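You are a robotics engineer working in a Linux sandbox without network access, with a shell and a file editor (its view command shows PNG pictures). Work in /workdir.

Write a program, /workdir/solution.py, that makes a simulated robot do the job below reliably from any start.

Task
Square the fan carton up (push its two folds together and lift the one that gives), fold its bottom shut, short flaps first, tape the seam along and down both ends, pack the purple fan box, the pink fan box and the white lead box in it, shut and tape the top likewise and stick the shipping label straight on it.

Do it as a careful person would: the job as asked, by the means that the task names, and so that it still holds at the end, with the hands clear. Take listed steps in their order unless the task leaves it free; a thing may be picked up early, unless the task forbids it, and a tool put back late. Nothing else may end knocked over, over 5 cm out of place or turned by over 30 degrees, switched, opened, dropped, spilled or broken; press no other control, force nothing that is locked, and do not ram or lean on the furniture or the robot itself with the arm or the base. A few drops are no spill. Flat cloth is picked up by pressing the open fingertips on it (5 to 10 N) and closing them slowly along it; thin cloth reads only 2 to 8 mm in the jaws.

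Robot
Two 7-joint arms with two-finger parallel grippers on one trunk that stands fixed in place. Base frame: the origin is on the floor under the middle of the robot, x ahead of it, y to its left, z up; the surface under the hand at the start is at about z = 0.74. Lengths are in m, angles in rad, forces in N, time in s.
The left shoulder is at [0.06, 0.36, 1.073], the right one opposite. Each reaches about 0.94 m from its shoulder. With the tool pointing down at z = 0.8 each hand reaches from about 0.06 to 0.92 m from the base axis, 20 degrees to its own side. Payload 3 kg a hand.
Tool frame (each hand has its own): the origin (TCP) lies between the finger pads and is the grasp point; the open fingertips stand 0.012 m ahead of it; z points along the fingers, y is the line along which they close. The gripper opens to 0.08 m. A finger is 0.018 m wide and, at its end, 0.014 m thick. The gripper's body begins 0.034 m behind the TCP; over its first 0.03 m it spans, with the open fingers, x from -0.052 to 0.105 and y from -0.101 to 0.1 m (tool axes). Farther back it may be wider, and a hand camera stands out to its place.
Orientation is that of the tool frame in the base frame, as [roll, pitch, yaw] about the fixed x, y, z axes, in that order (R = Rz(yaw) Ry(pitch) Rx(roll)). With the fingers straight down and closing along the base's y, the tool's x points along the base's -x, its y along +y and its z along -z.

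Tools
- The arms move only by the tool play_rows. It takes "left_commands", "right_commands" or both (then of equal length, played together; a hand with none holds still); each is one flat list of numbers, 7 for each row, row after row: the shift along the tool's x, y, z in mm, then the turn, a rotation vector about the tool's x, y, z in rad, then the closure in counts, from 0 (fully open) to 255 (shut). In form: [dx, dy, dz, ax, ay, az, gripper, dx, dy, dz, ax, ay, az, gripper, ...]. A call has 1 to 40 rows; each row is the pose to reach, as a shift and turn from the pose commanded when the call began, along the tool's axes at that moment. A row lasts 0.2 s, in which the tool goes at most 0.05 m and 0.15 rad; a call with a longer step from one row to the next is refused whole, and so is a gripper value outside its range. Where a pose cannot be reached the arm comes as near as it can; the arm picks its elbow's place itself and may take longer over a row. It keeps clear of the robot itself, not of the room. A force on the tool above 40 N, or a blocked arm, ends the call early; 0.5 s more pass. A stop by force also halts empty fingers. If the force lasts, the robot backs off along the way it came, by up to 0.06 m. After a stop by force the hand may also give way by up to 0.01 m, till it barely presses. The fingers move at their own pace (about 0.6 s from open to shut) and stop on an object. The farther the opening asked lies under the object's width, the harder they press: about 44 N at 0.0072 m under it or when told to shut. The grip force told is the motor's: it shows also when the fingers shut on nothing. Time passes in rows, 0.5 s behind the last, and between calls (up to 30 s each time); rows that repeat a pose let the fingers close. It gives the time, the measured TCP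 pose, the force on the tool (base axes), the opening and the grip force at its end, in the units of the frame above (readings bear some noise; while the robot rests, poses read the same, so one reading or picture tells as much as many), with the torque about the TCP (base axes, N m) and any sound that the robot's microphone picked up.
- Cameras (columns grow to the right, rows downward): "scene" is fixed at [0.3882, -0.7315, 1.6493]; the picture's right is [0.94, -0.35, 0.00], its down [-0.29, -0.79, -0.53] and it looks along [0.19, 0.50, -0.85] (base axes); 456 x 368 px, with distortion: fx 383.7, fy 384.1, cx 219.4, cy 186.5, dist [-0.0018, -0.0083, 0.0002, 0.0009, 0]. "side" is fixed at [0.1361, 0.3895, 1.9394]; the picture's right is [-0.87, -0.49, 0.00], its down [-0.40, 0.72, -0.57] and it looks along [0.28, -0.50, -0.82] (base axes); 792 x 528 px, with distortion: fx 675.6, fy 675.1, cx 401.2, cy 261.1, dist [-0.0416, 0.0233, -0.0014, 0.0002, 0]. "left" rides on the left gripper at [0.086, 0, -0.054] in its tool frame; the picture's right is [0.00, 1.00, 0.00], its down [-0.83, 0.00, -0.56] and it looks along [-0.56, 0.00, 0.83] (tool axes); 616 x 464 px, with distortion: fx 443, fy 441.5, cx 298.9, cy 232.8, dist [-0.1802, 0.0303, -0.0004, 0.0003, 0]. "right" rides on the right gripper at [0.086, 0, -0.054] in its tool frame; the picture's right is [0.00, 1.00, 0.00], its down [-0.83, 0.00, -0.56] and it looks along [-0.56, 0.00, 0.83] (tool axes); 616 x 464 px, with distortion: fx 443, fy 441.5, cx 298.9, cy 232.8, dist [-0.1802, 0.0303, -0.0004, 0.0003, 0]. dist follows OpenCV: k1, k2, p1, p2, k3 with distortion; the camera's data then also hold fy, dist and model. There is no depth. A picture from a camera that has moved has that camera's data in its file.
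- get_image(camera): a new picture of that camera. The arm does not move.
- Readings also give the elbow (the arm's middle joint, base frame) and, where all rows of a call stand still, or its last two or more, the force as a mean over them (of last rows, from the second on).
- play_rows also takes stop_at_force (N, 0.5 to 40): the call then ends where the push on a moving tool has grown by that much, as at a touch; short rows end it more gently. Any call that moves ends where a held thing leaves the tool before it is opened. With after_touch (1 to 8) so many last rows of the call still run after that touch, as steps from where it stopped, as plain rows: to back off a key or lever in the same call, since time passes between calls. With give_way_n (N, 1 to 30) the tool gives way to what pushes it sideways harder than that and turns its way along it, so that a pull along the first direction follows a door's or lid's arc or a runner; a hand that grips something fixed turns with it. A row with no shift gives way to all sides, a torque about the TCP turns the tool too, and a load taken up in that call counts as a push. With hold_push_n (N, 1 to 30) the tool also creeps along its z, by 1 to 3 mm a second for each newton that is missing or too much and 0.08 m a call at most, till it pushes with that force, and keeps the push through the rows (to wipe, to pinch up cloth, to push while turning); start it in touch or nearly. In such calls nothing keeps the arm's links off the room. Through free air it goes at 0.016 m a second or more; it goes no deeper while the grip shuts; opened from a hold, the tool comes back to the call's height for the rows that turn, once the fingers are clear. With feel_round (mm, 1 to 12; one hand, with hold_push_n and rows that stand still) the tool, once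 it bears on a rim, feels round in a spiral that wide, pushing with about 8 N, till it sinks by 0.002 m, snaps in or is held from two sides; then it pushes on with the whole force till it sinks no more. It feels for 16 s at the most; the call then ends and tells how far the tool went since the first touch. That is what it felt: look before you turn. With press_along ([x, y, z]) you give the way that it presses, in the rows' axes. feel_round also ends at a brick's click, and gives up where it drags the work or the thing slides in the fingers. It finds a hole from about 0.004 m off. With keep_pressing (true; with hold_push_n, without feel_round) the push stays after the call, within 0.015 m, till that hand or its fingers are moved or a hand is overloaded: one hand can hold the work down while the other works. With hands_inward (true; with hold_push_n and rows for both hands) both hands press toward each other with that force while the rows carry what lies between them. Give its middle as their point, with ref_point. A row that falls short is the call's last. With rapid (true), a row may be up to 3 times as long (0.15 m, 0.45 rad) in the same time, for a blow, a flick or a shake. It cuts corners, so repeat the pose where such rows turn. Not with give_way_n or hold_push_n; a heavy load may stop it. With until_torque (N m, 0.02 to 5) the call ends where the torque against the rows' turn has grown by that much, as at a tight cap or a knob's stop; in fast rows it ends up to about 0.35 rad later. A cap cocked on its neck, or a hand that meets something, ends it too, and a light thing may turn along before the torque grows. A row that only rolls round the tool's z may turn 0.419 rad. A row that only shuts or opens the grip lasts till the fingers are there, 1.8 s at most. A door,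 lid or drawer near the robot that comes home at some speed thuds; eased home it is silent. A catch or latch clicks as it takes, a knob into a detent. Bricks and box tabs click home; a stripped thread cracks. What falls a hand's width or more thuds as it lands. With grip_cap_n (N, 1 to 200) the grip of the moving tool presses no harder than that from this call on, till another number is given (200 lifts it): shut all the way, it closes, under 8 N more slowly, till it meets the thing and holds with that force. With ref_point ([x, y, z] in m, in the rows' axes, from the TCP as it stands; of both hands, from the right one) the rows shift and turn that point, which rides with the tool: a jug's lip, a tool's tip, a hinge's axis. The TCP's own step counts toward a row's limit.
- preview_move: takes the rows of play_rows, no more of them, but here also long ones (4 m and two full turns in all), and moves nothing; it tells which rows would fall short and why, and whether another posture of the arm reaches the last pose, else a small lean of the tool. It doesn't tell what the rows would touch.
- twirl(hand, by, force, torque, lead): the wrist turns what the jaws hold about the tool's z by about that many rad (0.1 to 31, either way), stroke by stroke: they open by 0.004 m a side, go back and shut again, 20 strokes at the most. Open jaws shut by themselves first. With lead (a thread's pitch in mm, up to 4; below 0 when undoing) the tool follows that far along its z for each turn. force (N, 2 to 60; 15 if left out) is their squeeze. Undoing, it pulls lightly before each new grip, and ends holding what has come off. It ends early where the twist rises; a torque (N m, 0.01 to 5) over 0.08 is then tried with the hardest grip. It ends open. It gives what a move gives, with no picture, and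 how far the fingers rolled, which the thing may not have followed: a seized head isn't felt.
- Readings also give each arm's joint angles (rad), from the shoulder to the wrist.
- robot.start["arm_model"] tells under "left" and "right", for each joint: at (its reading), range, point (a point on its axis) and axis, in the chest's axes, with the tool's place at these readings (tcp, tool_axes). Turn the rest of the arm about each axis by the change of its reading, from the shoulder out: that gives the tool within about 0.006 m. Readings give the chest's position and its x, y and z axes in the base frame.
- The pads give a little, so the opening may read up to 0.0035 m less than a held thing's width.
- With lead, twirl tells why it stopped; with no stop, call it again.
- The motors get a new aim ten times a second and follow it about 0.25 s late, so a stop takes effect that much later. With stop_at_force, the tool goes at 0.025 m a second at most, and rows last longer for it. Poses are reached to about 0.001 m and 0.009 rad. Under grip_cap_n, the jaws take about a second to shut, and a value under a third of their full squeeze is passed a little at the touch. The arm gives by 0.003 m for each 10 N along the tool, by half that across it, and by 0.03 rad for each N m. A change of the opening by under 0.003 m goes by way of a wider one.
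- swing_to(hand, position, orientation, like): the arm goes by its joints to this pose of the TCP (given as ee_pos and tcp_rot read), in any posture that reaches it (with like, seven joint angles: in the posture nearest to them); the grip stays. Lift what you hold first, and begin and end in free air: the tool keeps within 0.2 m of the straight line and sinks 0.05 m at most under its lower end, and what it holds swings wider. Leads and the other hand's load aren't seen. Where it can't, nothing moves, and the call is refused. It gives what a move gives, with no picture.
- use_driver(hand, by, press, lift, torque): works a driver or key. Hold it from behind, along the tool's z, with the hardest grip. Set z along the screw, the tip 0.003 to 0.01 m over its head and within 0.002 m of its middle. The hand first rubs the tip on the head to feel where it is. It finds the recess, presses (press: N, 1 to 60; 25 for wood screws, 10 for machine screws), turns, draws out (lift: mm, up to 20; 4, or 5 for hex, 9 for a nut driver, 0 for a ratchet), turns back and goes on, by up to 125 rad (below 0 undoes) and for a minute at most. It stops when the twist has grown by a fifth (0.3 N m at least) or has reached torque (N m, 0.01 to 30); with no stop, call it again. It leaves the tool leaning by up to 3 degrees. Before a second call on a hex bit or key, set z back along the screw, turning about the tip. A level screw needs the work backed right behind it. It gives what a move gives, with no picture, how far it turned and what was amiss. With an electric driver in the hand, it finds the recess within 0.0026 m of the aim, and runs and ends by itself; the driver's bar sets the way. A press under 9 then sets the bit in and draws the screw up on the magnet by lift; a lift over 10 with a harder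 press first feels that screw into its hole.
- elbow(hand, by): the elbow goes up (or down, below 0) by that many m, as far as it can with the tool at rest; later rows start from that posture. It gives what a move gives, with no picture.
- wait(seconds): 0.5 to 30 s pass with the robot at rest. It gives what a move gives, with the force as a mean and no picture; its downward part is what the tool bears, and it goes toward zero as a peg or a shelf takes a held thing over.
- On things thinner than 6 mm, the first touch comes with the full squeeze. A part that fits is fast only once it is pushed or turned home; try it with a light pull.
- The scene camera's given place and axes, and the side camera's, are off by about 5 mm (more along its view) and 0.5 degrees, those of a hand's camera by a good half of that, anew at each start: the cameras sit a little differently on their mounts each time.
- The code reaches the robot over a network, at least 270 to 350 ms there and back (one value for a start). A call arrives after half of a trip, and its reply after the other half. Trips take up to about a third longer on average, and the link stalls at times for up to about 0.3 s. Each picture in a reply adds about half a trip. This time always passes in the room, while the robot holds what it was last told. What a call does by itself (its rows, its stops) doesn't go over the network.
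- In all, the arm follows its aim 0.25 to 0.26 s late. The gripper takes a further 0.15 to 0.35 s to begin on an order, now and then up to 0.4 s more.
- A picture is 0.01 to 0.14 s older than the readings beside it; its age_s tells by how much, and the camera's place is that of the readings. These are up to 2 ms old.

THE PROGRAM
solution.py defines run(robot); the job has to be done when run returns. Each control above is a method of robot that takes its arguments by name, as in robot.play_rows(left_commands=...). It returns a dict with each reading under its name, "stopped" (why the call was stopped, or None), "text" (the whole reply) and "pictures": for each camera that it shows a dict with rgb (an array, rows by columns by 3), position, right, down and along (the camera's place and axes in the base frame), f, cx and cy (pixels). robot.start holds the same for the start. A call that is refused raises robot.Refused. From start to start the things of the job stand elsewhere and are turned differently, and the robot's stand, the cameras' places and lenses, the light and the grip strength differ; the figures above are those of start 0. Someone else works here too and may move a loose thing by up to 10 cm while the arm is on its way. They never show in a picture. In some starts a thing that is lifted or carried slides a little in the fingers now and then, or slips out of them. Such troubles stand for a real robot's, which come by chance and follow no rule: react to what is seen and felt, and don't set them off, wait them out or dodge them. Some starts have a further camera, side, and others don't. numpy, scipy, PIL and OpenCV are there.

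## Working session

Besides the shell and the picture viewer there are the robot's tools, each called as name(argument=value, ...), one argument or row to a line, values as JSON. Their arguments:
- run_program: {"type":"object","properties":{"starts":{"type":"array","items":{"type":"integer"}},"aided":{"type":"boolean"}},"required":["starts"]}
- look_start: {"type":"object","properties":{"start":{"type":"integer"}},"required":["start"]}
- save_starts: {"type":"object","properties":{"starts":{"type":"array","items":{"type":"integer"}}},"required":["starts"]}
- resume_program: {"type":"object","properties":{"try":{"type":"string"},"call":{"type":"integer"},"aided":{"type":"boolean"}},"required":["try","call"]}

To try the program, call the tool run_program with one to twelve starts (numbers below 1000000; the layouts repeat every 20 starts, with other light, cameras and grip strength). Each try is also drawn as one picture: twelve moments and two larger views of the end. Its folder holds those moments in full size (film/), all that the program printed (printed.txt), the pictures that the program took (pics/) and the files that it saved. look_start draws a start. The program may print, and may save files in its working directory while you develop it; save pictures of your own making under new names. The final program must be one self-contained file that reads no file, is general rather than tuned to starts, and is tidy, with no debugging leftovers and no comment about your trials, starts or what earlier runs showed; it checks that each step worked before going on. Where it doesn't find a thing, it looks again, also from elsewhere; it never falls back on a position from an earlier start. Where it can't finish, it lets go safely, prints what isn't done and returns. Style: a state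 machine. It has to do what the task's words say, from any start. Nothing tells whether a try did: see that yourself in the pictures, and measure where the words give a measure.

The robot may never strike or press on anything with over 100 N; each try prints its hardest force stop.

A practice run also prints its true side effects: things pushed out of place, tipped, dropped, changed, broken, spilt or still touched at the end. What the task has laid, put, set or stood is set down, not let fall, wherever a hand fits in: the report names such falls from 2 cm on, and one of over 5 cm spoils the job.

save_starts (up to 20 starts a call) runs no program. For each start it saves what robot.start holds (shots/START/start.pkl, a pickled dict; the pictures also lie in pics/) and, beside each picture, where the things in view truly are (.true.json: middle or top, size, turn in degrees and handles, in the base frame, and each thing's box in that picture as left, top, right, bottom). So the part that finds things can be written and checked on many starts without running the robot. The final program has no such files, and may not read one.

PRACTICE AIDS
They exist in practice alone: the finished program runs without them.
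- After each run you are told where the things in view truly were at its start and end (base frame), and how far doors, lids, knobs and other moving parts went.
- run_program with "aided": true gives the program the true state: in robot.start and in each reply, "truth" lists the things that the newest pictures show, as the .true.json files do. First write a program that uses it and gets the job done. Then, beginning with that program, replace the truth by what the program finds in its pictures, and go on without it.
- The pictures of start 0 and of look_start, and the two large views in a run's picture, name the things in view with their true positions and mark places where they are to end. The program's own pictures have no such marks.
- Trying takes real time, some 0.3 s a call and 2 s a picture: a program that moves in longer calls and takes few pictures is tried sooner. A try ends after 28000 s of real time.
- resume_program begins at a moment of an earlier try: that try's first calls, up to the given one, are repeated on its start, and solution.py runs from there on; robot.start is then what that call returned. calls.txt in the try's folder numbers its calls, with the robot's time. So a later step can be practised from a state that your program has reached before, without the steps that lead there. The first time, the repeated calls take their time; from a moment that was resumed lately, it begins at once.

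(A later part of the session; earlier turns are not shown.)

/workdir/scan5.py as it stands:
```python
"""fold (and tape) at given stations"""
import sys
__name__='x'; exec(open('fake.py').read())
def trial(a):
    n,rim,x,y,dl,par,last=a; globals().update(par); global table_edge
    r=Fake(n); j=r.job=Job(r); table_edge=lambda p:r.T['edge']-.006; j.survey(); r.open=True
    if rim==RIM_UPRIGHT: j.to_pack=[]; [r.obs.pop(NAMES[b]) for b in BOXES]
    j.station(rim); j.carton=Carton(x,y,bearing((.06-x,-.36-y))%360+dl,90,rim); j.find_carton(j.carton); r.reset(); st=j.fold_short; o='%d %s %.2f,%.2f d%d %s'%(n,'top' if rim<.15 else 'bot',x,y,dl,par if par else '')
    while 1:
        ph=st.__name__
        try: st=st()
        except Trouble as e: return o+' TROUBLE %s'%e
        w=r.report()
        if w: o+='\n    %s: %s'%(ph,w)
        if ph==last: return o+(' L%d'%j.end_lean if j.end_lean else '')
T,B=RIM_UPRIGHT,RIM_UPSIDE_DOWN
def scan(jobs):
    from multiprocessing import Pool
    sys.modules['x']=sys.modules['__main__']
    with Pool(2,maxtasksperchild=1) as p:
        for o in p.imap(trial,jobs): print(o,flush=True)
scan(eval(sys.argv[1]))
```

```bash
cd /workdir && wc -l core.py things.py sight.py eyes.py job.py dev.py fake.py scan5.py && cat mk.sh && cat core.py
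```

```text
   367 core.py
    89 things.py
   294 sight.py
   128 eyes.py
   777 job.py
    83 dev.py
   109 fake.py
    22 scan5.py
  1869 total
#!/bin/bash
cd /workdir
{ cat ${SRC:-core.py things.py sight.py eyes.py job.py}; if [ -n "$1" ]; then echo "REPLAY=('$(basename $(ls -d runs/$1*))',$2)"; else echo "REPLAY=None"; fi; echo "LENIENT=${LENIENT:-0}"; echo "FORCED='${FORCED}'"; cat dev.py; } > solution.py
python3 -m py_compile solution.py
from collections import Counter

import cv2
import numpy as np
from scipy.ndimage import binary_fill_holes
from scipy.spatial.transform import Rotation

# ---------------------------------------------------------------------------
# Geometry. Lengths are in metres, angles in degrees, poses are 4 x 4 matrices.
# ---------------------------------------------------------------------------

X, Y, Z = np.eye(3)
norm = np.linalg.norm
inv = np.linalg.inv


def cos(angle):
    return np.cos(np.radians(angle))


def sin(angle):
    return np.sin(np.radians(angle))


def unit(v):
    return np.asarray(v, float) / norm(v)


def heading(angle):
    """The level unit vector at this bearing."""
    return np.array([cos(angle), sin(angle), 0.0])


def bearing(v):
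    return np.degrees(np.arctan2(v[1], v[0]))


def wrap(angle, period=360):
    return (angle + period / 2) % period - period / 2


def rotation(axis, angle):
    return Rotation.from_rotvec(unit(axis) * np.radians(angle)).as_matrix()


def axes(along, side):
    """The orientation whose z is `along` and whose x lies towards `side`."""
    z = unit(along)
    x = unit(side - z * (side @ z))
    return np.column_stack([x, np.cross(z, x), z])


def leaning(side, angle, camera):
    """Fingers down, the camera towards `camera`, then the wrist leant over towards `side`."""
    return rotation(np.cross(Z, side), angle) @ axes(-Z, camera)


def pose(point=(0, 0, 0), turn=np.eye(3), at=(0, 0, 0)):
    """The pose with orientation `turn` that puts its own point `at` on `point`."""
    result = np.eye(4)
    result[:3, :3] = turn
    result[:3, 3] = np.asarray(point, float) - turn @ np.asarray(at, float)
    return result


def placed(points, p):
    return np.asarray(points) @ p[:3, :3].T + p[:3, 3]


def shifted(p, by):
    return pose(p[:3, 3] + by, p[:3, :3])


def turned(p, axis, angle, about):
    return pose(about, rotation(axis, angle), about) @ p


def step_between(a, b):
    """Shift and rotation vector from pose a to pose b, in the axes of a."""
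    return a[:3, :3].T @ (b[:3, 3] - a[:3, 3]), Rotation.from_matrix(a[:3, :3].T @ b[:3, :3]).as_rotvec()


def blend(a, b, share):
    shift, turn = step_between(a, b)
    return a @ pose(shift * share, Rotation.from_rotvec(turn * share).as_matrix())


def resample(paths, longest, widest):
    """Cut paths that are played together into equal numbers of small steps."""
    rows = [[] for _ in paths]
    for k in range(1, max(map(len, paths))):
        legs = [(path[min(k - 1, len(path) - 1)], path[min(k, len(path) - 1)]) for path in paths]
        steps = [step_between(*leg) for leg in legs]
        count = max(1, int(np.ceil(max(max(norm(d) / longest, norm(a) / widest) for d, a in steps) - 1e-6)))
        for row, leg in zip(rows, legs):
            row += [blend(*leg, i / count) for i in range(1, count + 1)]
    return rows


class Trouble(Exception):
    """A step did not work."""


# ---------------------------------------------------------------------------
# The arms
# ---------------------------------------------------------------------------

HANDS = ('left', 'right')
TIP = 0.012                     # the fingertips, ahead of the tool's origin
FINGER_WIDTH, FINGER_THICKNESS = 0.018, 0.014
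WIDE_OPEN = 0.08
WRIST, CAMERA = (0, 0, -0.207), (0.10, 0, -0.07)   # in the tool's frame
HOME = {'left': (0.46, 0.30, 1.33), 'right': (0.48, -0.46, 1.35)}   # of the wrists, where the hands are free to turn
PARKED = {'left': (0.36, 0.58, 1.40), 'right': (0.38, -0.56, 1.40)}  # and where they are out of each other's way
HAND_BALLS = np.array([(0, -0.07, -0.07, 0.035), (0, 0.07, -0.07, 0.035), (*CAMERA, 0.02), (0.045, 0.045, -0.13, 0.03),
                       (0, 0, -0.14, 0.046), (0, 0, -0.2, 0.05), (0, 0, -0.245, 0.045)])    # they fill it out: centre, radius


def other(hand):
    return HANDS[hand == 'left']


def hand_balls(*poses):
    return np.vstack([np.column_stack([placed(HAND_BALLS[:, :3], p), HAND_BALLS[:, 3]]) for p in poses])


def gaps(arms, balls):
    """How far each of many arms is from the nearest of these balls."""
    return (norm(arms[:, :, None, :3] - balls[:, :3], axis=3) - arms[:, :, None, 3] - balls[:, 3]).min((1, 2))


class Arm:
    """Kinematics of one arm, worked for many postures at a time."""

    def __init__(self, start, hand):
        model = start['arm_model'][hand]
        chest = pose(start['chest position'], np.array(start['chest axes']).T)
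        self.rest = np.array(model['at'])
        self.low, self.high = np.array(model['range']).T
        self.low[3] = 0.5       # the elbow is straight here
        self.points = np.array(model['point']) @ chest[:3, :3].T + chest[:3, 3]
        self.axes = np.array([unit(a) for a in np.array(model['axis']) @ chest[:3, :3].T])
        tool = np.array(model['tool_axes'])
        self.tool = chest @ pose(model['tcp'], axes(tool[2], tool[0]))
        self.skew = np.cross(np.eye(3), self.axes[:, None])
        self.shoulder = self.points[0]
        self.overhang = CAMERA  # the point of the hand or its load that stands out most, in the tool's frame

    def chain(self, joints):
        """Tool position, tool orientation, joint points and joint axes of each posture."""
        change = (joints - self.rest)[..., None, None]
        turns = np.eye(3) + np.sin(change) * self.skew + (1 - np.cos(change)) * (self.skew @ self.skew)
        turn, shift = np.tile(np.eye(3), (len(joints), 1, 1)), 0
        points, directions = np.empty((2, len(joints), 7, 3))
        for i in range(7):
            points[:, i] = turn @ self.points[i] + shift
            directions[:, i] = turn @ self.axes[i]
            turn = turn @ turns[:, i]
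            shift = points[:, i] - turn @ self.points[i]
        return turn @ self.tool[:3, 3] + shift, turn @ self.tool[:3, :3], points, directions

    def solve(self, joints, goal, rounds, moving=np.ones(7)):
        """Bring each posture to the pose with the least joint motion, as the robot does."""
        for _ in range(rounds):
            place, turn, points, directions = self.chain(joints)
            twist = Rotation.from_matrix(goal[:3, :3] @ turn.transpose(0, 2, 1)).as_rotvec()
            error = np.hstack([goal[:3, 3] - place, 0.3 * twist])
            levers = np.dstack([np.cross(directions, place[:, None] - points), 0.3 * directions]) * moving[:, None]
            square = levers.transpose(0, 2, 1) @ levers + 1e-4 * np.eye(6)
            change = (levers @ np.linalg.solve(square, error[..., None]))[..., 0]
            change /= np.maximum(1, np.abs(change).max(1, keepdims=True) / 0.5)
            joints = np.clip(joints + change, self.low, self.high)
        return joints, norm(error, axis=1), points, directions

    def balls(self, points, directions):
        """Balls that fill out the arm in each posture, from its foot to the wrist."""
        shoulder, upper, elbow, wrist = points[:, 0], points[:, 2], points[:, 3], points[:, 4]
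        forearm, inward = -np.sign(self.shoulder[1]) * directions[:, 4:6].transpose(1, 0, 2)
        balls = [*[(shoulder - Z * down, 0.065) for down in (0.2, 0.1)],
                 *[(shoulder + directions[:, 1] * out, 0.072) for out in (-0.07, 0, 0.07)],
                 *[(shoulder + (upper - shoulder) * share, 0.065) for share in (0.35, 0.65, 1)], (elbow, 0.09),
                 *[(wrist - forearm * back + inward * out, radius) for back, out, radius in
                   ((0.3, 0, 0.06), (0.22, 0.01, 0.06), (0.14, 0.07, 0.035), (0.07, 0.085, 0.035), (0, 0.08, 0.042), (0, 0, 0.053))]]
        return np.stack([np.column_stack([centre, np.full(len(centre), radius)]) for centre, radius in balls], axis=1)

    def best_posture(self, rows, obstacles):
        """The posture from which these poses follow best, the strain of it, and the arm's balls at each pose.

        Strain grows as joints near their ends, and as the arm nears each pose's obstacles or what its hand carries,
        and as the elbow sinks, swings round or sticks out.
        """
        seeds = np.array([[0, 0.2, swivel, 2, twist, 1.2, roll] for swivel in np.linspace(-1.8, 1.8, 13)
                          for twist in (-2, -0.7, 0.7, 2) for roll in (-2.6, -0.8, 1)])
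        first, error, _, _ = self.solve(seeds, rows[0], 25, moving=np.array([1, 1, 0, 1, 1, 1, 1]))
        first = first[error < 1e-3]
        if not len(first):
            return None, np.inf, [np.empty((0, 4))] * len(rows)
        joints = first = first[np.unique(first.round(1), axis=0, return_index=True)[1]]
        worst, trail = np.zeros((7, len(first))), []
        for goal, others in zip(rows, obstacles):
            joints, error, points, directions = self.solve(joints, goal, 3)
            margin = np.minimum(joints - self.low, self.high - joints).min(1)
            elbow, wrist, arm = points[:, 3], points[:, 4], self.balls(points, directions)
            own_room = gaps(arm[:, :8], np.array([[*placed(self.overhang, goal), 0]]))
            worst = np.maximum(worst, [1 - margin / 0.45, error / 0.004, (0.08 - gaps(arm, others)) / 0.04, (0.07 - own_room) / 0.03,
                                       (self.shoulder[2] + 0.12 - elbow[:, 2]) / 0.2, abs(joints - first)[:, 2] - 1.5,
                                       (abs(elbow[:, 1]) - np.maximum(0.56, abs(wrist[:, 1]))) / 0.06])
            trail.append(arm)
        strain = (worst ** 2).sum(0) + 0.03 * first[:, 2] ** 2 + 0.01 * first[:, 4] ** 2
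        best = np.argmin(strain)
        return first[best], strain[best], [arm[best] for arm in trail]


class Hands:
    """Both hands: what they were last told, what they read, and the moves that the job is made of."""

    def __init__(self, robot):
        self.robot = robot
        self.reply = robot.start
        self.arms = {hand: Arm(robot.start, hand) for hand in HANDS}
        self.aim = {hand: self.measured(hand) for hand in HANDS}
        self.opening = {hand: self.gap(hand) for hand in HANDS}
        self.home = dict(HOME)
        self.heard = []

    def measured(self, hand):
        turn = Rotation.from_euler('xyz', self.reply[hand + '_tcp_rot']).as_matrix()
        return pose(self.reply[hand + '_ee_pos'], turn)

    def force(self, hand):
        return np.array(self.reply[hand + '_force'])

    def torque(self, hand):
        return np.array(self.reply[hand + '_moment'])

    def gap(self, hand):
        return self.reply[hand + '_finger_gap']

    def holds(self, hand, width):
        return max(width - 0.004, 0.0015) < self.gap(hand) < width + 0.004

    def wait(self, seconds):
        self.reply = self.robot.wait(seconds=seconds)

    def move(self, left=None, right=None, speed=0.2, spin=0.65, dwell=0, **options):
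        """Take either hand or both through a pose or a list of poses. Tells whether a touch ended it."""
        goals = {hand: path for hand, path in zip(HANDS, (left, right)) if path is not None}
        paths = [[self.aim[hand]] + (path if isinstance(path, list) else [path]) for hand, path in goals.items()]
        rows = [row + row[-1:] * dwell for row in resample(paths, speed * 0.2, spin * 0.2)]
        for first in range(0, len(rows[0]), 40):
            if self._play({hand: row[first:first + 40] for hand, row in zip(goals, rows)}, options):
                return True
        return False

    def _play(self, rows, options):
        commands = {}
        for hand, poses in rows.items():
            closure = round(255 * float(np.clip(1 - self.opening[hand] / WIDE_OPEN, 0, 1)))
            steps = [step_between(self.aim[hand], p) for p in poses]
            commands[hand + '_commands'] = [float(v) for d, a in steps for v in (*(d * 1000), *a, closure)]
        self.reply = self.robot.play_rows(**commands, **options)
        stopped, text = self.reply['stopped'], self.reply['text']
        self.heard += self.reply.get('heard', '').split(', ')
        touched = bool(stopped) and 'as much as was asked' in text
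        for hand, poses in rows.items():
            if touched:
                way = poses[-1][:3, 3] - self.aim[hand][:3, 3]
                gone = (self.measured(hand)[:3, 3] - self.aim[hand][:3, 3]) @ way / max(way @ way, 1e-9)
                self.aim[hand] = blend(self.aim[hand], poses[-1], gone)
            else:
                self.aim[hand] = poses[-1]
        if stopped:
            self.settle(*(set(HANDS) - set(rows)))
        if (stopped and not touched) or 'out of reach' in text or 'leant' in text:
            self.settle(*(HANDS if 'is now the measured one' in text else rows))
            raise Trouble('a move was cut short: %s' % (stopped or 'out of reach'))
        return touched

    def settle(self, *hands):
        """Count further moves from where the hands really are."""
        for hand in hands:
            self.aim[hand] = self.measured(hand)

    def shift(self, left=None, right=None, **options):
        """Move either hand or both by a vector."""
        goals = {hand: shifted(self.aim[hand], by) for hand, by in zip(HANDS, (left, right)) if by is not None}
        return self.move(**goals, **options)

    def touch(self, force, left=None, right=None):
        """Move on by a vector, at the most, until something is met. Tells whether it was."""
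        return self.shift(left, right, speed=0.02, stop_at_force=force)

    def bear(self, force, reach, push=None, stiffness=2500, **ways):
        """Move either hand or both on along their ways till they push with this force. Tells how far that was.

        Unlike a touch, this leaves the other hand's push as it is.
        """
        gone = 0
        while gone < reach:
            missing = force - (push() if push else np.mean([-self.force(hand) @ way for hand, way in ways.items()]))
            if missing < min(0.12 * force, 1.5):
                return gone
            step = min(missing / stiffness, reach - gone + 1e-4)
            self.shift(**{hand: way * step for hand, way in ways.items()}, speed=0.03, dwell=2)
            gone += step
        raise Trouble('nothing to press on for: %s' % ' and '.join(ways))

    def grip(self, left=None, right=None, squeeze=200):
        """Set the opening of either hand or both, standing still."""
        hands = {hand: gap for hand, gap in zip(HANDS, (left, right)) if gap is not None}
        self.opening.update(hands)
        self.move(**{hand: self.aim[hand] for hand in hands}, dwell=2, grip_cap_n=squeeze)

    def round_trips(self, paths):
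        """The poses in which the hands go from home along their paths, in step, and back."""
        length = max(map(len, paths.values()))
        trips = [[pose(self.home[hand], path[0][:3, :3], WRIST), *path, *path[-1:] * (length - len(path)),
                  pose(self.home[hand], path[-1][:3, :3], WRIST)] for hand, path in paths.items()]
        return {hand: trip[:1] + rows for hand, trip, rows in zip(paths, trips, resample(trips, 0.04, 0.2))}

    def plan(self, clear_of=(), **paths):
        """For each hand: its pose at home, the posture to begin its path in, and the strain.

        The other hand follows its own path, or else rests and later takes the poses `clear_of`.
        """
        trips, plans = self.round_trips(paths), {}
        if len(paths) == 1:
            (hand, rows), = trips.items()
            resting = self.arms[other(hand)]
            arm, = resting.balls(*resting.chain(np.array([self.reply[other(hand) + '_joint angles']]))[2:])
            obstacles = [np.vstack([arm, hand_balls(self.aim[other(hand)], *clear_of)])] * len(rows)
            return {hand: (rows[0], *self.arms[hand].best_posture(rows, obstacles)[:2])}
        trail = [np.empty((0, 4))] * len(trips['left'])
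        for hand in ('right', 'left', 'right'):
            obstacles = [np.vstack([arm, hand_balls(p)]) for arm, p in zip(trail, trips[other(hand)])]
            posture, strain, trail = self.arms[hand].best_posture(trips[hand], obstacles)
            plans[hand] = (trips[hand][0], posture, strain)
        return plans

    def strain(self, hand, path):
        """How hard a path is for one arm while the other is parked."""
        rows = self.round_trips({hand: path})[hand]
        return self.arms[hand].best_posture(rows, [np.array([[*PARKED[other(hand)], 0.1]])] * len(rows))[1]

    def park(self, hand):
        self.prepare(**{hand: [pose(PARKED[hand], axes(-Z, -X), WRIST)]})

    def go_home(self, *hands):
        self.move(**{hand: pose(self.home[hand], self.aim[hand][:3, :3], WRIST) for hand in hands})

    def prepare(self, clear_of=(), **paths):
        """By way of home, bring each hand to the first pose of its path, in a posture that suits all of it."""
        self.go_home(*paths)
        for hand, (home, posture, _) in self.plan(clear_of, **paths).items():
            self.swing(hand, home, posture)
        self.move(**{hand: path[0] for hand, path in paths.items()}, dwell=2)

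    def swing(self, hand, goal, posture):
        if posture is None:
            raise Trouble('the %s arm has no posture for its next step' % hand)
        angles = (Rotation.from_rotvec([1e-4, 2e-4, 0]) * Rotation.from_matrix(goal[:3, :3])).as_euler('xyz')
        self.reply = self.robot.swing_to(hand=hand, position=goal[:3, 3].tolist(), orientation=angles.tolist(),
                                         like=posture.tolist())
        self.aim[hand] = goal
        if self.reply['stopped']:
            self.settle(*HANDS)
            raise Trouble('a swing was cut short: %s' % self.reply['stopped'])
```

```bash
cd /workdir && sed -n 1,420p job.py
```

```text
# ---------------------------------------------------------------------------
# The job
# ---------------------------------------------------------------------------

TAPE_DOWN = 0.051               # how far the tape goes down each end
FIRST_LEAN = -7                 # the gun leans ahead: at first so little that its frame clears the carton's edge,
TOP_LEAN = -15                  # then by this much,
END_LEANS = (-66, -60, -54, -48)    # on the last wall as far as the arm allows, for the jaws bear little twist,
CUT_LEAN = -35                  # and at last so little that its blade meets that wall
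LABEL_OFFSET = 0.049            # from the seam to the label's middle
BOX_END = {'purple': -1, 'pink': 1, 'white': 0}  # where each box goes: far end, near end, middle
ROOMY = 0.475                   # from the right shoulder to the carton's middle
BOX_SQUEEZE = 20                # newtons; the boxes do not bear the full grip
AS, LE, LA, HA, HL = (45, 37), (64, 64), 50, 52, 30
TRIES = 4                       # how often a state is entered for one step of the job
AFTER_FAILURE = {'make_room': 'survey', 'stand_up': 'check_standing', 'square': 'check_standing', 'fold_short': 'check_standing', 'fold_long': 'check_standing',
                 'start_tape': 'fetch_gun', 'run_tape': 'fetch_gun', 'end_tape': 'fetch_gun', 'return_gun': 'check_tape',
                 'turn_over': 'check_turned', 'pack': 'check_box', 'label': 'check_label'}     # any other is tried again


def chain(stages):
    return [p for stage in stages.values() for p in stage]


def together(*stages):
    """Paths for both hands, from lists of (left, right) poses."""
    return dict(zip(HANDS, map(list, zip(*[pair for stage in stages for pair in stage]))))


def fingertip_on(point, normal, turn, half_span=FINGER_THICKNESS):
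    """The pose in which the fingertips just touch a plane, right over a point of it."""
    standoff = FINGER_WIDTH / 2 * abs(normal @ turn[:, 0]) + half_span * abs(normal @ turn[:, 1])
    return pose(point + normal * standoff, turn, at=(0, 0, TIP))


def flap_face(hinge, inward, angle, radius):
    """A point on the outer face of a flap that is folded in by `angle`, and that face's normal."""
    normal = sin(angle) * Z - cos(angle) * inward
    return hinge + radius * (sin(angle) * inward + cos(angle) * Z) + normal * CARD / 2, normal


def raking(hinge, inward, angle, radius, turn):
    """An open, upright hand that straddles a flap, with the edge of its outer pad on it."""
    outer = -np.sign(turn[:, 1] @ inward) * WIDE_OPEN / 2
    return pose(flap_face(hinge, inward, angle, radius)[0], turn, at=(0, outer, TIP))


def require(condition, complaint):
    if not condition:
        raise Trouble(complaint)


class Job:
    """Each state is a method that does one step, checks it, and returns the next state."""

    def __init__(self, robot):
        self.hands = Hands(robot)
        self.eyes = Eyes(robot, self.hands)
        self.to_do = ['square the carton up', 'shut and tape the bottom', *('pack the %s box' % name for name in BOXES),
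                      'shut and tape the top', 'stick the label on']
        self.to_pack = list(BOXES)
        self.carton = self.gun_home = None
        self.gun_grip, self.handle_widths, self.end_lean, self.weight = GUN_GRIP, None, None, None
        self.holding_down = False   # whether the left hand keeps the flaps shut
        self.put_down = None        # how to be rid of what the hands carry

    # ----- finding things and room -----

    def survey(self):
        self.eyes.survey()
        if self.gun_home is None:
            self.gun_home = self.eyes.places['gun']
        return self.make_room

    def find_carton(self, guess, shut=False):
        found = self.eyes.carton(guess, shut)
        require(found, 'the carton is not standing as it should')
        self.carton = found

    def footprints(self, *names):
        """Points round these things, or else round all that stands on the table beside the carton."""
        return np.vstack([rim_points(BULK[name], self.eyes.places[name]) for name in names or ('gun', 'label', *self.to_pack)])

    def places_along(self, rim, direction, corner, nearest, wished, farthest, leftmost=-0.12):
        """Places for the carton in a row from the middle to the right, at an x that suits the table."""
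        x = np.clip(wished, self.eyes.edge + nearest, self.eyes.edge + farthest)
        return [Carton(x, y, direction(x, y), corner, rim) for y in np.arange(leftmost, -0.5, -0.005)]

    def station(self, rim):
        """A free place where both arms can fold and tape. The seam points at the right shoulder, or past it."""
        others, shoulder = self.footprints(), self.hands.arms['right'].shoulder

        def direction(x, y):
            way = shoulder[:2] - (x, y)
            return bearing(way) % 360 + np.interp(norm(way), [ROOMY - 1e-6, ROOMY, 0.51, 0.62], [16, 7, 0, -13])

        def merit(carton):
            beyond = [(-0.15, -0.03), (-0.15, 0.03)] + ([(-0.205, -0.125), (-0.215, -0.10)] if self.cramped(carton) else [])
            wished = np.interp(carton.middle[0], [0.42, 0.52], [-0.04, -0.14])
            return min(carton.room(others, () if self.to_pack else beyond), 0.02), -abs(carton.middle[1] - wished)

        carton = max(self.places_along(rim, direction, 90, 0.135, 0.54, 0.228 if self.to_pack else 0.178, -0.04), key=merit)
        self.hands.home['right'] = (0.48, min(-0.46, carton.middle[1] - 0.30), 1.38)
        return carton

    def cramped(self, carton):
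        """Tells whether the right shoulder leaves the left hand no room at the carton's near end."""
        return norm((self.hands.arms['right'].shoulder - carton.middle)[:2]) < ROOMY

    def packers(self, carton, name):
        """The hands that can pick this box up beside the carton and reach into it."""
        place = self.eyes.places[name]
        if carton.room(rim_points([block(0.08, 0.204, 0), block(0.26, 0.03, 0)], place)) < 0.015:
            return []
        return [hand for hand in HANDS if all(norm(p[:2] - self.hands.arms[hand].shoulder[:2]) < 0.77 for p in (place, carton.middle))]

    def packing_place(self):
        """A free place from which as many of the next boxes as can be are packed."""
        others = self.footprints()

        def merit(carton):
            return min(carton.room(others), 0.03), *[bool(self.packers(carton, name)) for name in self.to_pack]

        return max(self.places_along(RIM_UPRIGHT, lambda x, y: 180, 90, 0.13, 0.46, 0.21), key=merit)

    def close_in(self, name, paths_of, clear_of=()):
        """Bring hands to a thing, looking on the way whether it is still there.

        `paths_of(place)` gives each hand's path: where it looks from, where it waits close by, and what follows.
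        """
        hands, eyes = self.hands, self.eyes
        doubted = np.full(3, np.inf)
        for _ in range(5):
            last = eyes.places[name]
            paths = paths_of(last)
            hands.prepare(clear_of, **paths)
            if not eyes.spot(name, eyes.shoot(*paths), last, 0.13, 40):
                eyes.search(name, list(paths)[-1])
            elif norm((eyes.places[name] - last) / [0.025, 0.025, 8]) < 1:
                paths = paths_of(eyes.places[name])
                hands.move(**{hand: path[1] for hand, path in paths.items()}, speed=0.15)
                if eyes.unmoved(name, eyes.shoot(*paths)) or norm((eyes.places[name] - doubted) / [0.004, 0.004, 2]) < 1:
                    return paths
                doubted = eyes.places[name]
                hands.move(**{hand: path[0] for hand, path in paths.items()})
        raise Trouble('cannot get to: %s' % name)

    def room_wanted(self, sign, *names):
        """How much nearer than they should be these things are to the flat carton's left (-1) or right (1) fold."""
        x, y, direction = self.eyes.places['flat']
        out, along = ((self.footprints(*names) - (x, y)) @ np.column_stack([heading(direction), heading(direction + 90)])[:2]).T
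        return (np.interp(abs(along), [0.11, 0.12, 0.16, 0.17], [0.031, 0.012, 0.012, -1]) + FLAT_HALF - sign * out).max()

    def make_room(self):
        """Make room for the fingers beside both folds: shift the gun and slide the carton to the right."""
        hands, places = self.hands, self.eyes.places
        right = heading(places['flat'][2])
        slide = self.room_wanted(-1, 'label', *BOXES)
        slide = slide + 0.004 if slide > 0.003 else 0
        shift = slide + self.room_wanted(1, 'gun')
        if shift > 0.003:
            self.take_gun()
            self.put_gun(places['gun'] + right * (shift + 0.006))
        if slide:
            def path_of(place):
                press = pose(lying(place)[:3, 3] + Z * 0.009, axes(-Z, right), (0, 0, TIP))
                return {'right': [shifted(press, Z * 0.36), shifted(press, Z * 0.2), press]}

            hands.opening['right'] = WIDE_OPEN
            hands.move(right=shifted(self.close_in('flat', path_of)['right'][-1], Z * 0.012))
            require(hands.touch(3, right=-Z * 0.02), 'the flat carton was not felt')
            hands.bear(5, 0.008, right=-Z)
            hands.shift(right=right * slide, speed=0.02, dwell=1)
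            hands.shift(right=Z * 0.05)
            places['flat'] = places['flat'] + right * slide
        return self.stand_up

    # ----- squaring up -----

    def standing_up(self, place, push=0.0115, hold=0.003):
        """Both hands' poses in each stage of opening the flat carton and standing it on its top flaps.

        Each hand aims past its fold: by `push` to make the carton give, and by `hold` to carry it.
        """
        right = heading(place[2])
        foot = lying(place)[:3, 3] + right * (LENGTH - FLAT_HALF)

        def folds(corner, squeeze):
            """Where the folds are, and how the hands lean, when the carton is opened by `corner` on its lowest edge."""
            front = np.degrees(np.arctan2(WIDTH * sin(corner), LENGTH + WIDTH * cos(corner)))
            front *= np.interp(corner, [24, 70], [0, 1])
            end = corner - front
            margin = 0.002 * sin(corner / 2) - squeeze
            left_fold = foot - right * (LENGTH * cos(front) + margin + np.interp(corner, [24, 50], [0.0015, 0]))
            right_fold = foot + right * (WIDTH * cos(end) + margin)
            return (left_fold + Z * (LENGTH * sin(front) + 0.003), np.interp(end, [24, 45, 80], [-16, 5, 50]),
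                    right_fold + Z * (WIDTH * sin(end) + np.interp(corner, [24, 90], [-0.002, 0.002])), front - 12)

        def grips(left_fold, left_lean, right_fold, right_lean):
            edge = (-FINGER_WIDTH / 2, 0, TIP)
            return (pose(left_fold, leaning(-right, left_lean, -right), edge),
                    pose(right_fold, leaning(right, right_lean, right), edge))

        def opened(*stages):
            return [grips(*folds(*stage)) for stage in stages]

        beside = opened((2, -0.008))
        left_fold, left_lean, right_fold, right_lean = folds(135, hold)
        levelled = [grips(left_fold + Z * 0.07 * s, left_lean + (90 - left_lean) * s,
                          right_fold + Z * 0.07 * s, right_lean + (90 - right_lean) * s) for s in (0.25, 0.5, 0.75, 1)]
        axle = (left_fold + right_fold) / 2 + Z * 0.07
        carry = (self.carton.middle - axle) * [1, 1, 0]
        swivel = wrap(self.carton.direction + 47 - place[2])
        rolled = [[shifted(turned(turned(p, right, -90 * s, axle), Z, swivel * s, axle), carry * s) for p in levelled[-1]]
                  for s in np.linspace(0, 1, 7)[1:]]
        return dict(above=[[shifted(p, Z * height) for p in beside[0]] for height in (0.26, 0.10)],
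                    beside=beside,
                    pushed=opened((2, push)),
                    started=opened((4, push), (7, push), (12, push - 0.001), (17, push - 0.0025), (24, push - 0.005), (30, 0.004)),
                    raised=opened((36, 0.002), *[(corner, 0) for corner in np.linspace(42, 132, 16)], (135, hold)),
                    levelled=levelled,
                    rolled=rolled,
                    lowered=[[shifted(p, Z * (TABLE + 0.16 - axle[2])) for p in rolled[-1]]])

    def stand_up(self):
        hands = self.hands
        across = heading(-92)
        others = np.vstack([self.footprints(), self.footprints('label', 'purple', 'pink') + across[:2] * 0.12])
        options = self.places_along(RIM_UPSIDE_DOWN, lambda x, y: 221, 115, 0.13, 0.52, 0.18)
        self.carton = max(options, key=lambda option: min(option.room(others), 0.035))
        hands.opening.update(left=0.04, right=0.04)
        self.close_in('flat', lambda place: together(*self.standing_up(place).values()))
        place, push, hold = self.eyes.places['flat'], 0.0115, 0.003
        inward = dict(left=heading(place[2]), right=-heading(place[2]))

        def play(stage, **options):
            hands.move(**together(self.standing_up(place, push, hold)[stage]), **options)

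        play('beside', speed=0.06)
        play('pushed', speed=0.02, dwell=3)
        push += hands.bear(32, 0.008, **inward)
        play('started', speed=0.025)
        play('raised', speed=0.06, dwell=3)
        self.put_down = self.lower_carton
        hold += hands.bear(7, 0.006, **inward)
        play('levelled', speed=0.06, spin=0.4)
        play('rolled', speed=0.08, spin=0.4)
        play('lowered', speed=0.06)
        hands.touch(2, left=-Z * 0.016, right=-Z * 0.016)
        self.put_down = None
        hands.shift(left=-across * 0.035 + Z * 0.01, right=across * 0.035 + Z * 0.01, speed=0.025)
        hands.shift(left=-across * 0.04 + Z * 0.03, right=across * 0.04 + Z * 0.03, speed=0.04)
        hands.shift(left=-across * 0.03 + Z * 0.05, right=across * 0.03 + Z * 0.05)
        return self.check_standing

    def check_standing(self):
        found = self.eyes.carton(self.carton)
        if not found:
            return self.survey if self.to_pack else self.check_standing
        self.carton = found
        return self.square

    def lower_carton(self):
        drop = min(self.hands.aim[hand][2, 3] for hand in HANDS) - TABLE - 0.03
        self.hands.touch(3, **{hand: -Z * max(drop, 0.001) for hand in HANDS})

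    def carry_carton(self, goal):
        """Pinch both long flaps of the open carton, and set it down square at another place."""
        hands, start = self.hands, self.carton
        nearer = np.interp(goal.middle[0], [0.5, 0.64], [0, 0.02])

        def pinches(share, lift):
            c = Carton(*(start.place + (goal.place - start.place) * share), goal.rim)
            return [pose(c.point(along, across, LONG_HINGE + FLAP - 0.025 + lift), axes(-Z, c.end), (0, 0, TIP))
                    for along, across in ((nearer - 0.088, -HALF_WIDTH), (nearer + 0.088, HALF_WIDTH))]

        way = [pinches(share, 0.01) for share in np.linspace(0, 1, 7)]
        hands.opening.update(left=0.05, right=0.05)
        hands.prepare(**together([pinches(0, 0.05), pinches(0, 0)], way, [pinches(1, 0)]))
        hands.move(*pinches(0, 0), speed=0.1)
        hands.grip(left=0, right=0)
        require(all(hands.holds(hand, CARD) for hand in HANDS), 'the flaps were missed')
        self.put_down = self.lower_carton
        hands.move(**together(way), speed=0.08, spin=0.35, dwell=3)
        hands.move(*pinches(1, 0), speed=0.04)
        self.put_down, self.carton = None, goal
        hands.grip(left=0.04, right=0.04)
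        hands.shift(left=Z * 0.04, right=Z * 0.04)
        self.find_carton(goal)

    def square(self):
        goal = self.station(self.carton.rim)
        for _ in range(3):
            self.carry_carton(goal)
            if abs(self.carton.corner - 90) < 3:
                break
        require(abs(self.carton.corner - 90) < 6, 'the carton is not square')
        self.to_do = [step for step in self.to_do if step != 'square the carton up']
        return self.fold_short

    # ----- folding -----

    def fold_short(self):
        """The left hand pokes one short flap in; the right one rakes the other in, and ends holding both down."""
        hands, c = self.hands, self.carton
        end = -c.end if wrap(c.direction - bearing(hands.arms['right'].shoulder - c.middle)) > 11.5 else c.end

        def poking(angle, away=0):
            """The hand lies over the carton's corner, its narrow side up."""
            radius, aslant = (np.interp(angle, [0, 90], ends) for ends in ((0.045, 0.027), AS))
            point, normal = flap_face(c.point(0, -0.03, 0) + end * HALF_LENGTH, -end, angle, radius)
            turn = leaning(end * cos(aslant) - c.side * sin(aslant), 64, -end * sin(aslant) - c.side * cos(aslant))
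            return fingertip_on(point + normal * away, normal, turn)

        hinge = c.point(0, 0.016, 0) - end * HALF_LENGTH
        anchor = turned(pose(hinge + Z * 0.076, axes(-Z, -c.side), (0, 0, TIP)), np.cross(Z, end), 14, hinge)
        poke = [poking(0, 0.02), *map(poking, (0, 15, 30, 45, 60, 75, 85, 92))]
        rake = [raking(hinge, end, angle, 0.074, leaning(end, np.interp(angle, [0, 60], [14, 0]), -c.side))
                for angle in (0, 15, 30, 45, 60, 75, 88, 98)]
        leant = turned(rake[-1], c.end, -32, c.point(0, 0.016 + FINGER_WIDTH / 2, 0))
        drawn_back = shifted(poke[-1], Z * 0.02 + end * 0.04)
        drawn_back = [drawn_back, shifted(drawn_back, Z * 0.12 - c.side * 0.05)]

        hands.opening.update(left=0, right=0.05)
        hands.prepare(left=[shifted(poke[0], Z * 0.08 - c.side * 0.06), *poke, *poke[-1:] * len(rake), *drawn_back],
                      right=[anchor @ pose(-Z * 0.05), *[anchor] * len(poke), *rake, leant])
        hands.move(right=anchor, speed=0.1)
        hands.grip(right=0)
        require(hands.holds('right', CARD), 'a short flap was missed')
        hands.move(left=poke[0])
        hands.move(left=poke, speed=0.05)
        hands.grip(right=WIDE_OPEN)
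        hands.move(right=rake, speed=0.07)
        hands.move(left=drawn_back, right=leant, speed=0.1)
        return self.fold_long

    def fold_long(self):
        """Fold the long flaps over the short ones; the left hand ends holding them all down."""
        hands, c = self.hands, self.carton

        def poking(angle, away=0):
            point, normal = flap_face(c.point(0.075, -HALF_WIDTH, LONG_HINGE), c.side, angle, 0.068)
            return fingertip_on(point + normal * away, normal, leaning(-c.side, LA, -c.side))

        poke = [shifted(poking(0, 0.02), Z * 0.09), poking(0, 0.02), *map(poking, range(0, 91, 15))]
        rake = [raking(c.point(-0.085, HALF_WIDTH, LONG_HINGE), -c.side, angle,
                       np.interp(angle, [0, 45, 90], [0.075, 0.07, HALF_WIDTH - 0.04]), axes(-Z, c.end))
                for angle in (0, 15, 30, 45, 60, 75, 85, 90)]
        rake[:0] = [shifted(rake[0], c.side * 0.03 + Z * up) for up in (0.05, 0)]
        beside, straddle, aside = self.holds()
        lifted = [shifted(poke[-1], Z * 0.03), shifted(straddle, Z * 0.03)]

        hands.prepare(left=[*poke, *lifted, straddle, aside, beside], clear_of=rake[-1:] + self.tape_path(END_LEANS[-1]))
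        hands.move(left=poke[1], speed=0.12)
        hands.move(left=poke[1:], speed=0.06)
        hands.move(right=[shifted(hands.aim['right'], Z * 0.02), shifted(hands.aim['right'], Z * 0.135 + c.side * 0.03)], speed=0.15)
        hands.prepare(right=rake, clear_of=[*lifted, straddle])
        hands.move(right=rake[1], speed=0.15)
        hands.move(right=rake[1:], speed=0.07)
        hands.shift(right=-Z * 0.002, speed=0.02)
        hands.move(left=lifted)
        hands.grip(left=WIDE_OPEN)
        hands.move(left=shifted(straddle, -Z * 0.002), speed=0.04, dwell=2)
        hands.shift(right=Z * 0.05 + c.side * 0.01, dwell=2)
        hands.bear(13, 0.012, left=-Z)
        hands.shift(right=Z * 0.05 + c.side * 0.12)
        self.carton = self.eyes.seam(c)
        self.holding_down = True
        return self.fetch_gun

    def holds(self):
        """The left hand beside the carton; its open fingertips on both long flaps; on the left one, off the tape's way."""
        c = self.carton
        straddle, aside = (fingertip_on(c.point(along, across, LID), Z, leaning(side, lean, side), 0.054) for along, across, side, lean
                           in ((0.065, 0, heading(c.direction - HA), HL), (0.03, -0.07, -c.side, 22)))
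        return shifted(aside, Z * 0.08 - c.side * 0.06), straddle, aside

    # ----- taping -----

    @staticmethod
    def gun_path(place):
        grip = lying(place) @ pose(ROLLER_FROM_ROLL) @ GUN_GRIP
        return {'right': [grip @ pose((0.03, 0, -0.26)), shifted(grip, Z * 0.07), grip]}

    def take_gun(self):
        hands = self.hands
        hands.opening['right'] = 0.056
        grip = self.close_in('gun', self.gun_path)['right'][-1]
        hands.move(right=grip, speed=0.06)
        hands.grip(right=0)
        require(hands.holds('right', HANDLE_WIDTH), 'the tape gun was missed')
        self.put_down, self.handle_widths = self.withdraw_gun, self.eyes.handle_widths()
        hands.shift(right=Z * 0.08, speed=0.06)
        hands.arms['right'].overhang = HANDLE_END

    def put_gun(self, place):
        hands = self.hands
        _, above, grip = self.gun_path(place)['right']
        if norm(step_between(hands.aim['right'], above)[0]) > 0.1:
            hands.prepare(right=[above, grip])
        hands.move(right=[above, shifted(grip, Z * 0.02)], speed=0.1)
        hands.touch(5, right=-Z * 0.03)
        hands.grip(right=0.052)
        self.put_down, self.eyes.places['gun'] = None, place
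        hands.arms['right'].overhang = CAMERA
        hands.shift(right=Z * 0.08)

    def withdraw_gun(self):
        """Take the gun off whatever it touches and put it back, if it is still in the hand."""
        hands = self.hands
        if hands.gap('right') > HANDLE_WIDTH / 2:
            hands.shift(right=np.clip(hands.force('right') * 0.003, -0.012, 0.012) * [1, 1, 0] + Z * 0.005, speed=0.04)
            hands.shift(right=Z * 0.1, speed=0.08)
            self.put_gun(self.gun_home)

    def fetch_gun(self):
        self.take_gun()
        return self.start_tape
```

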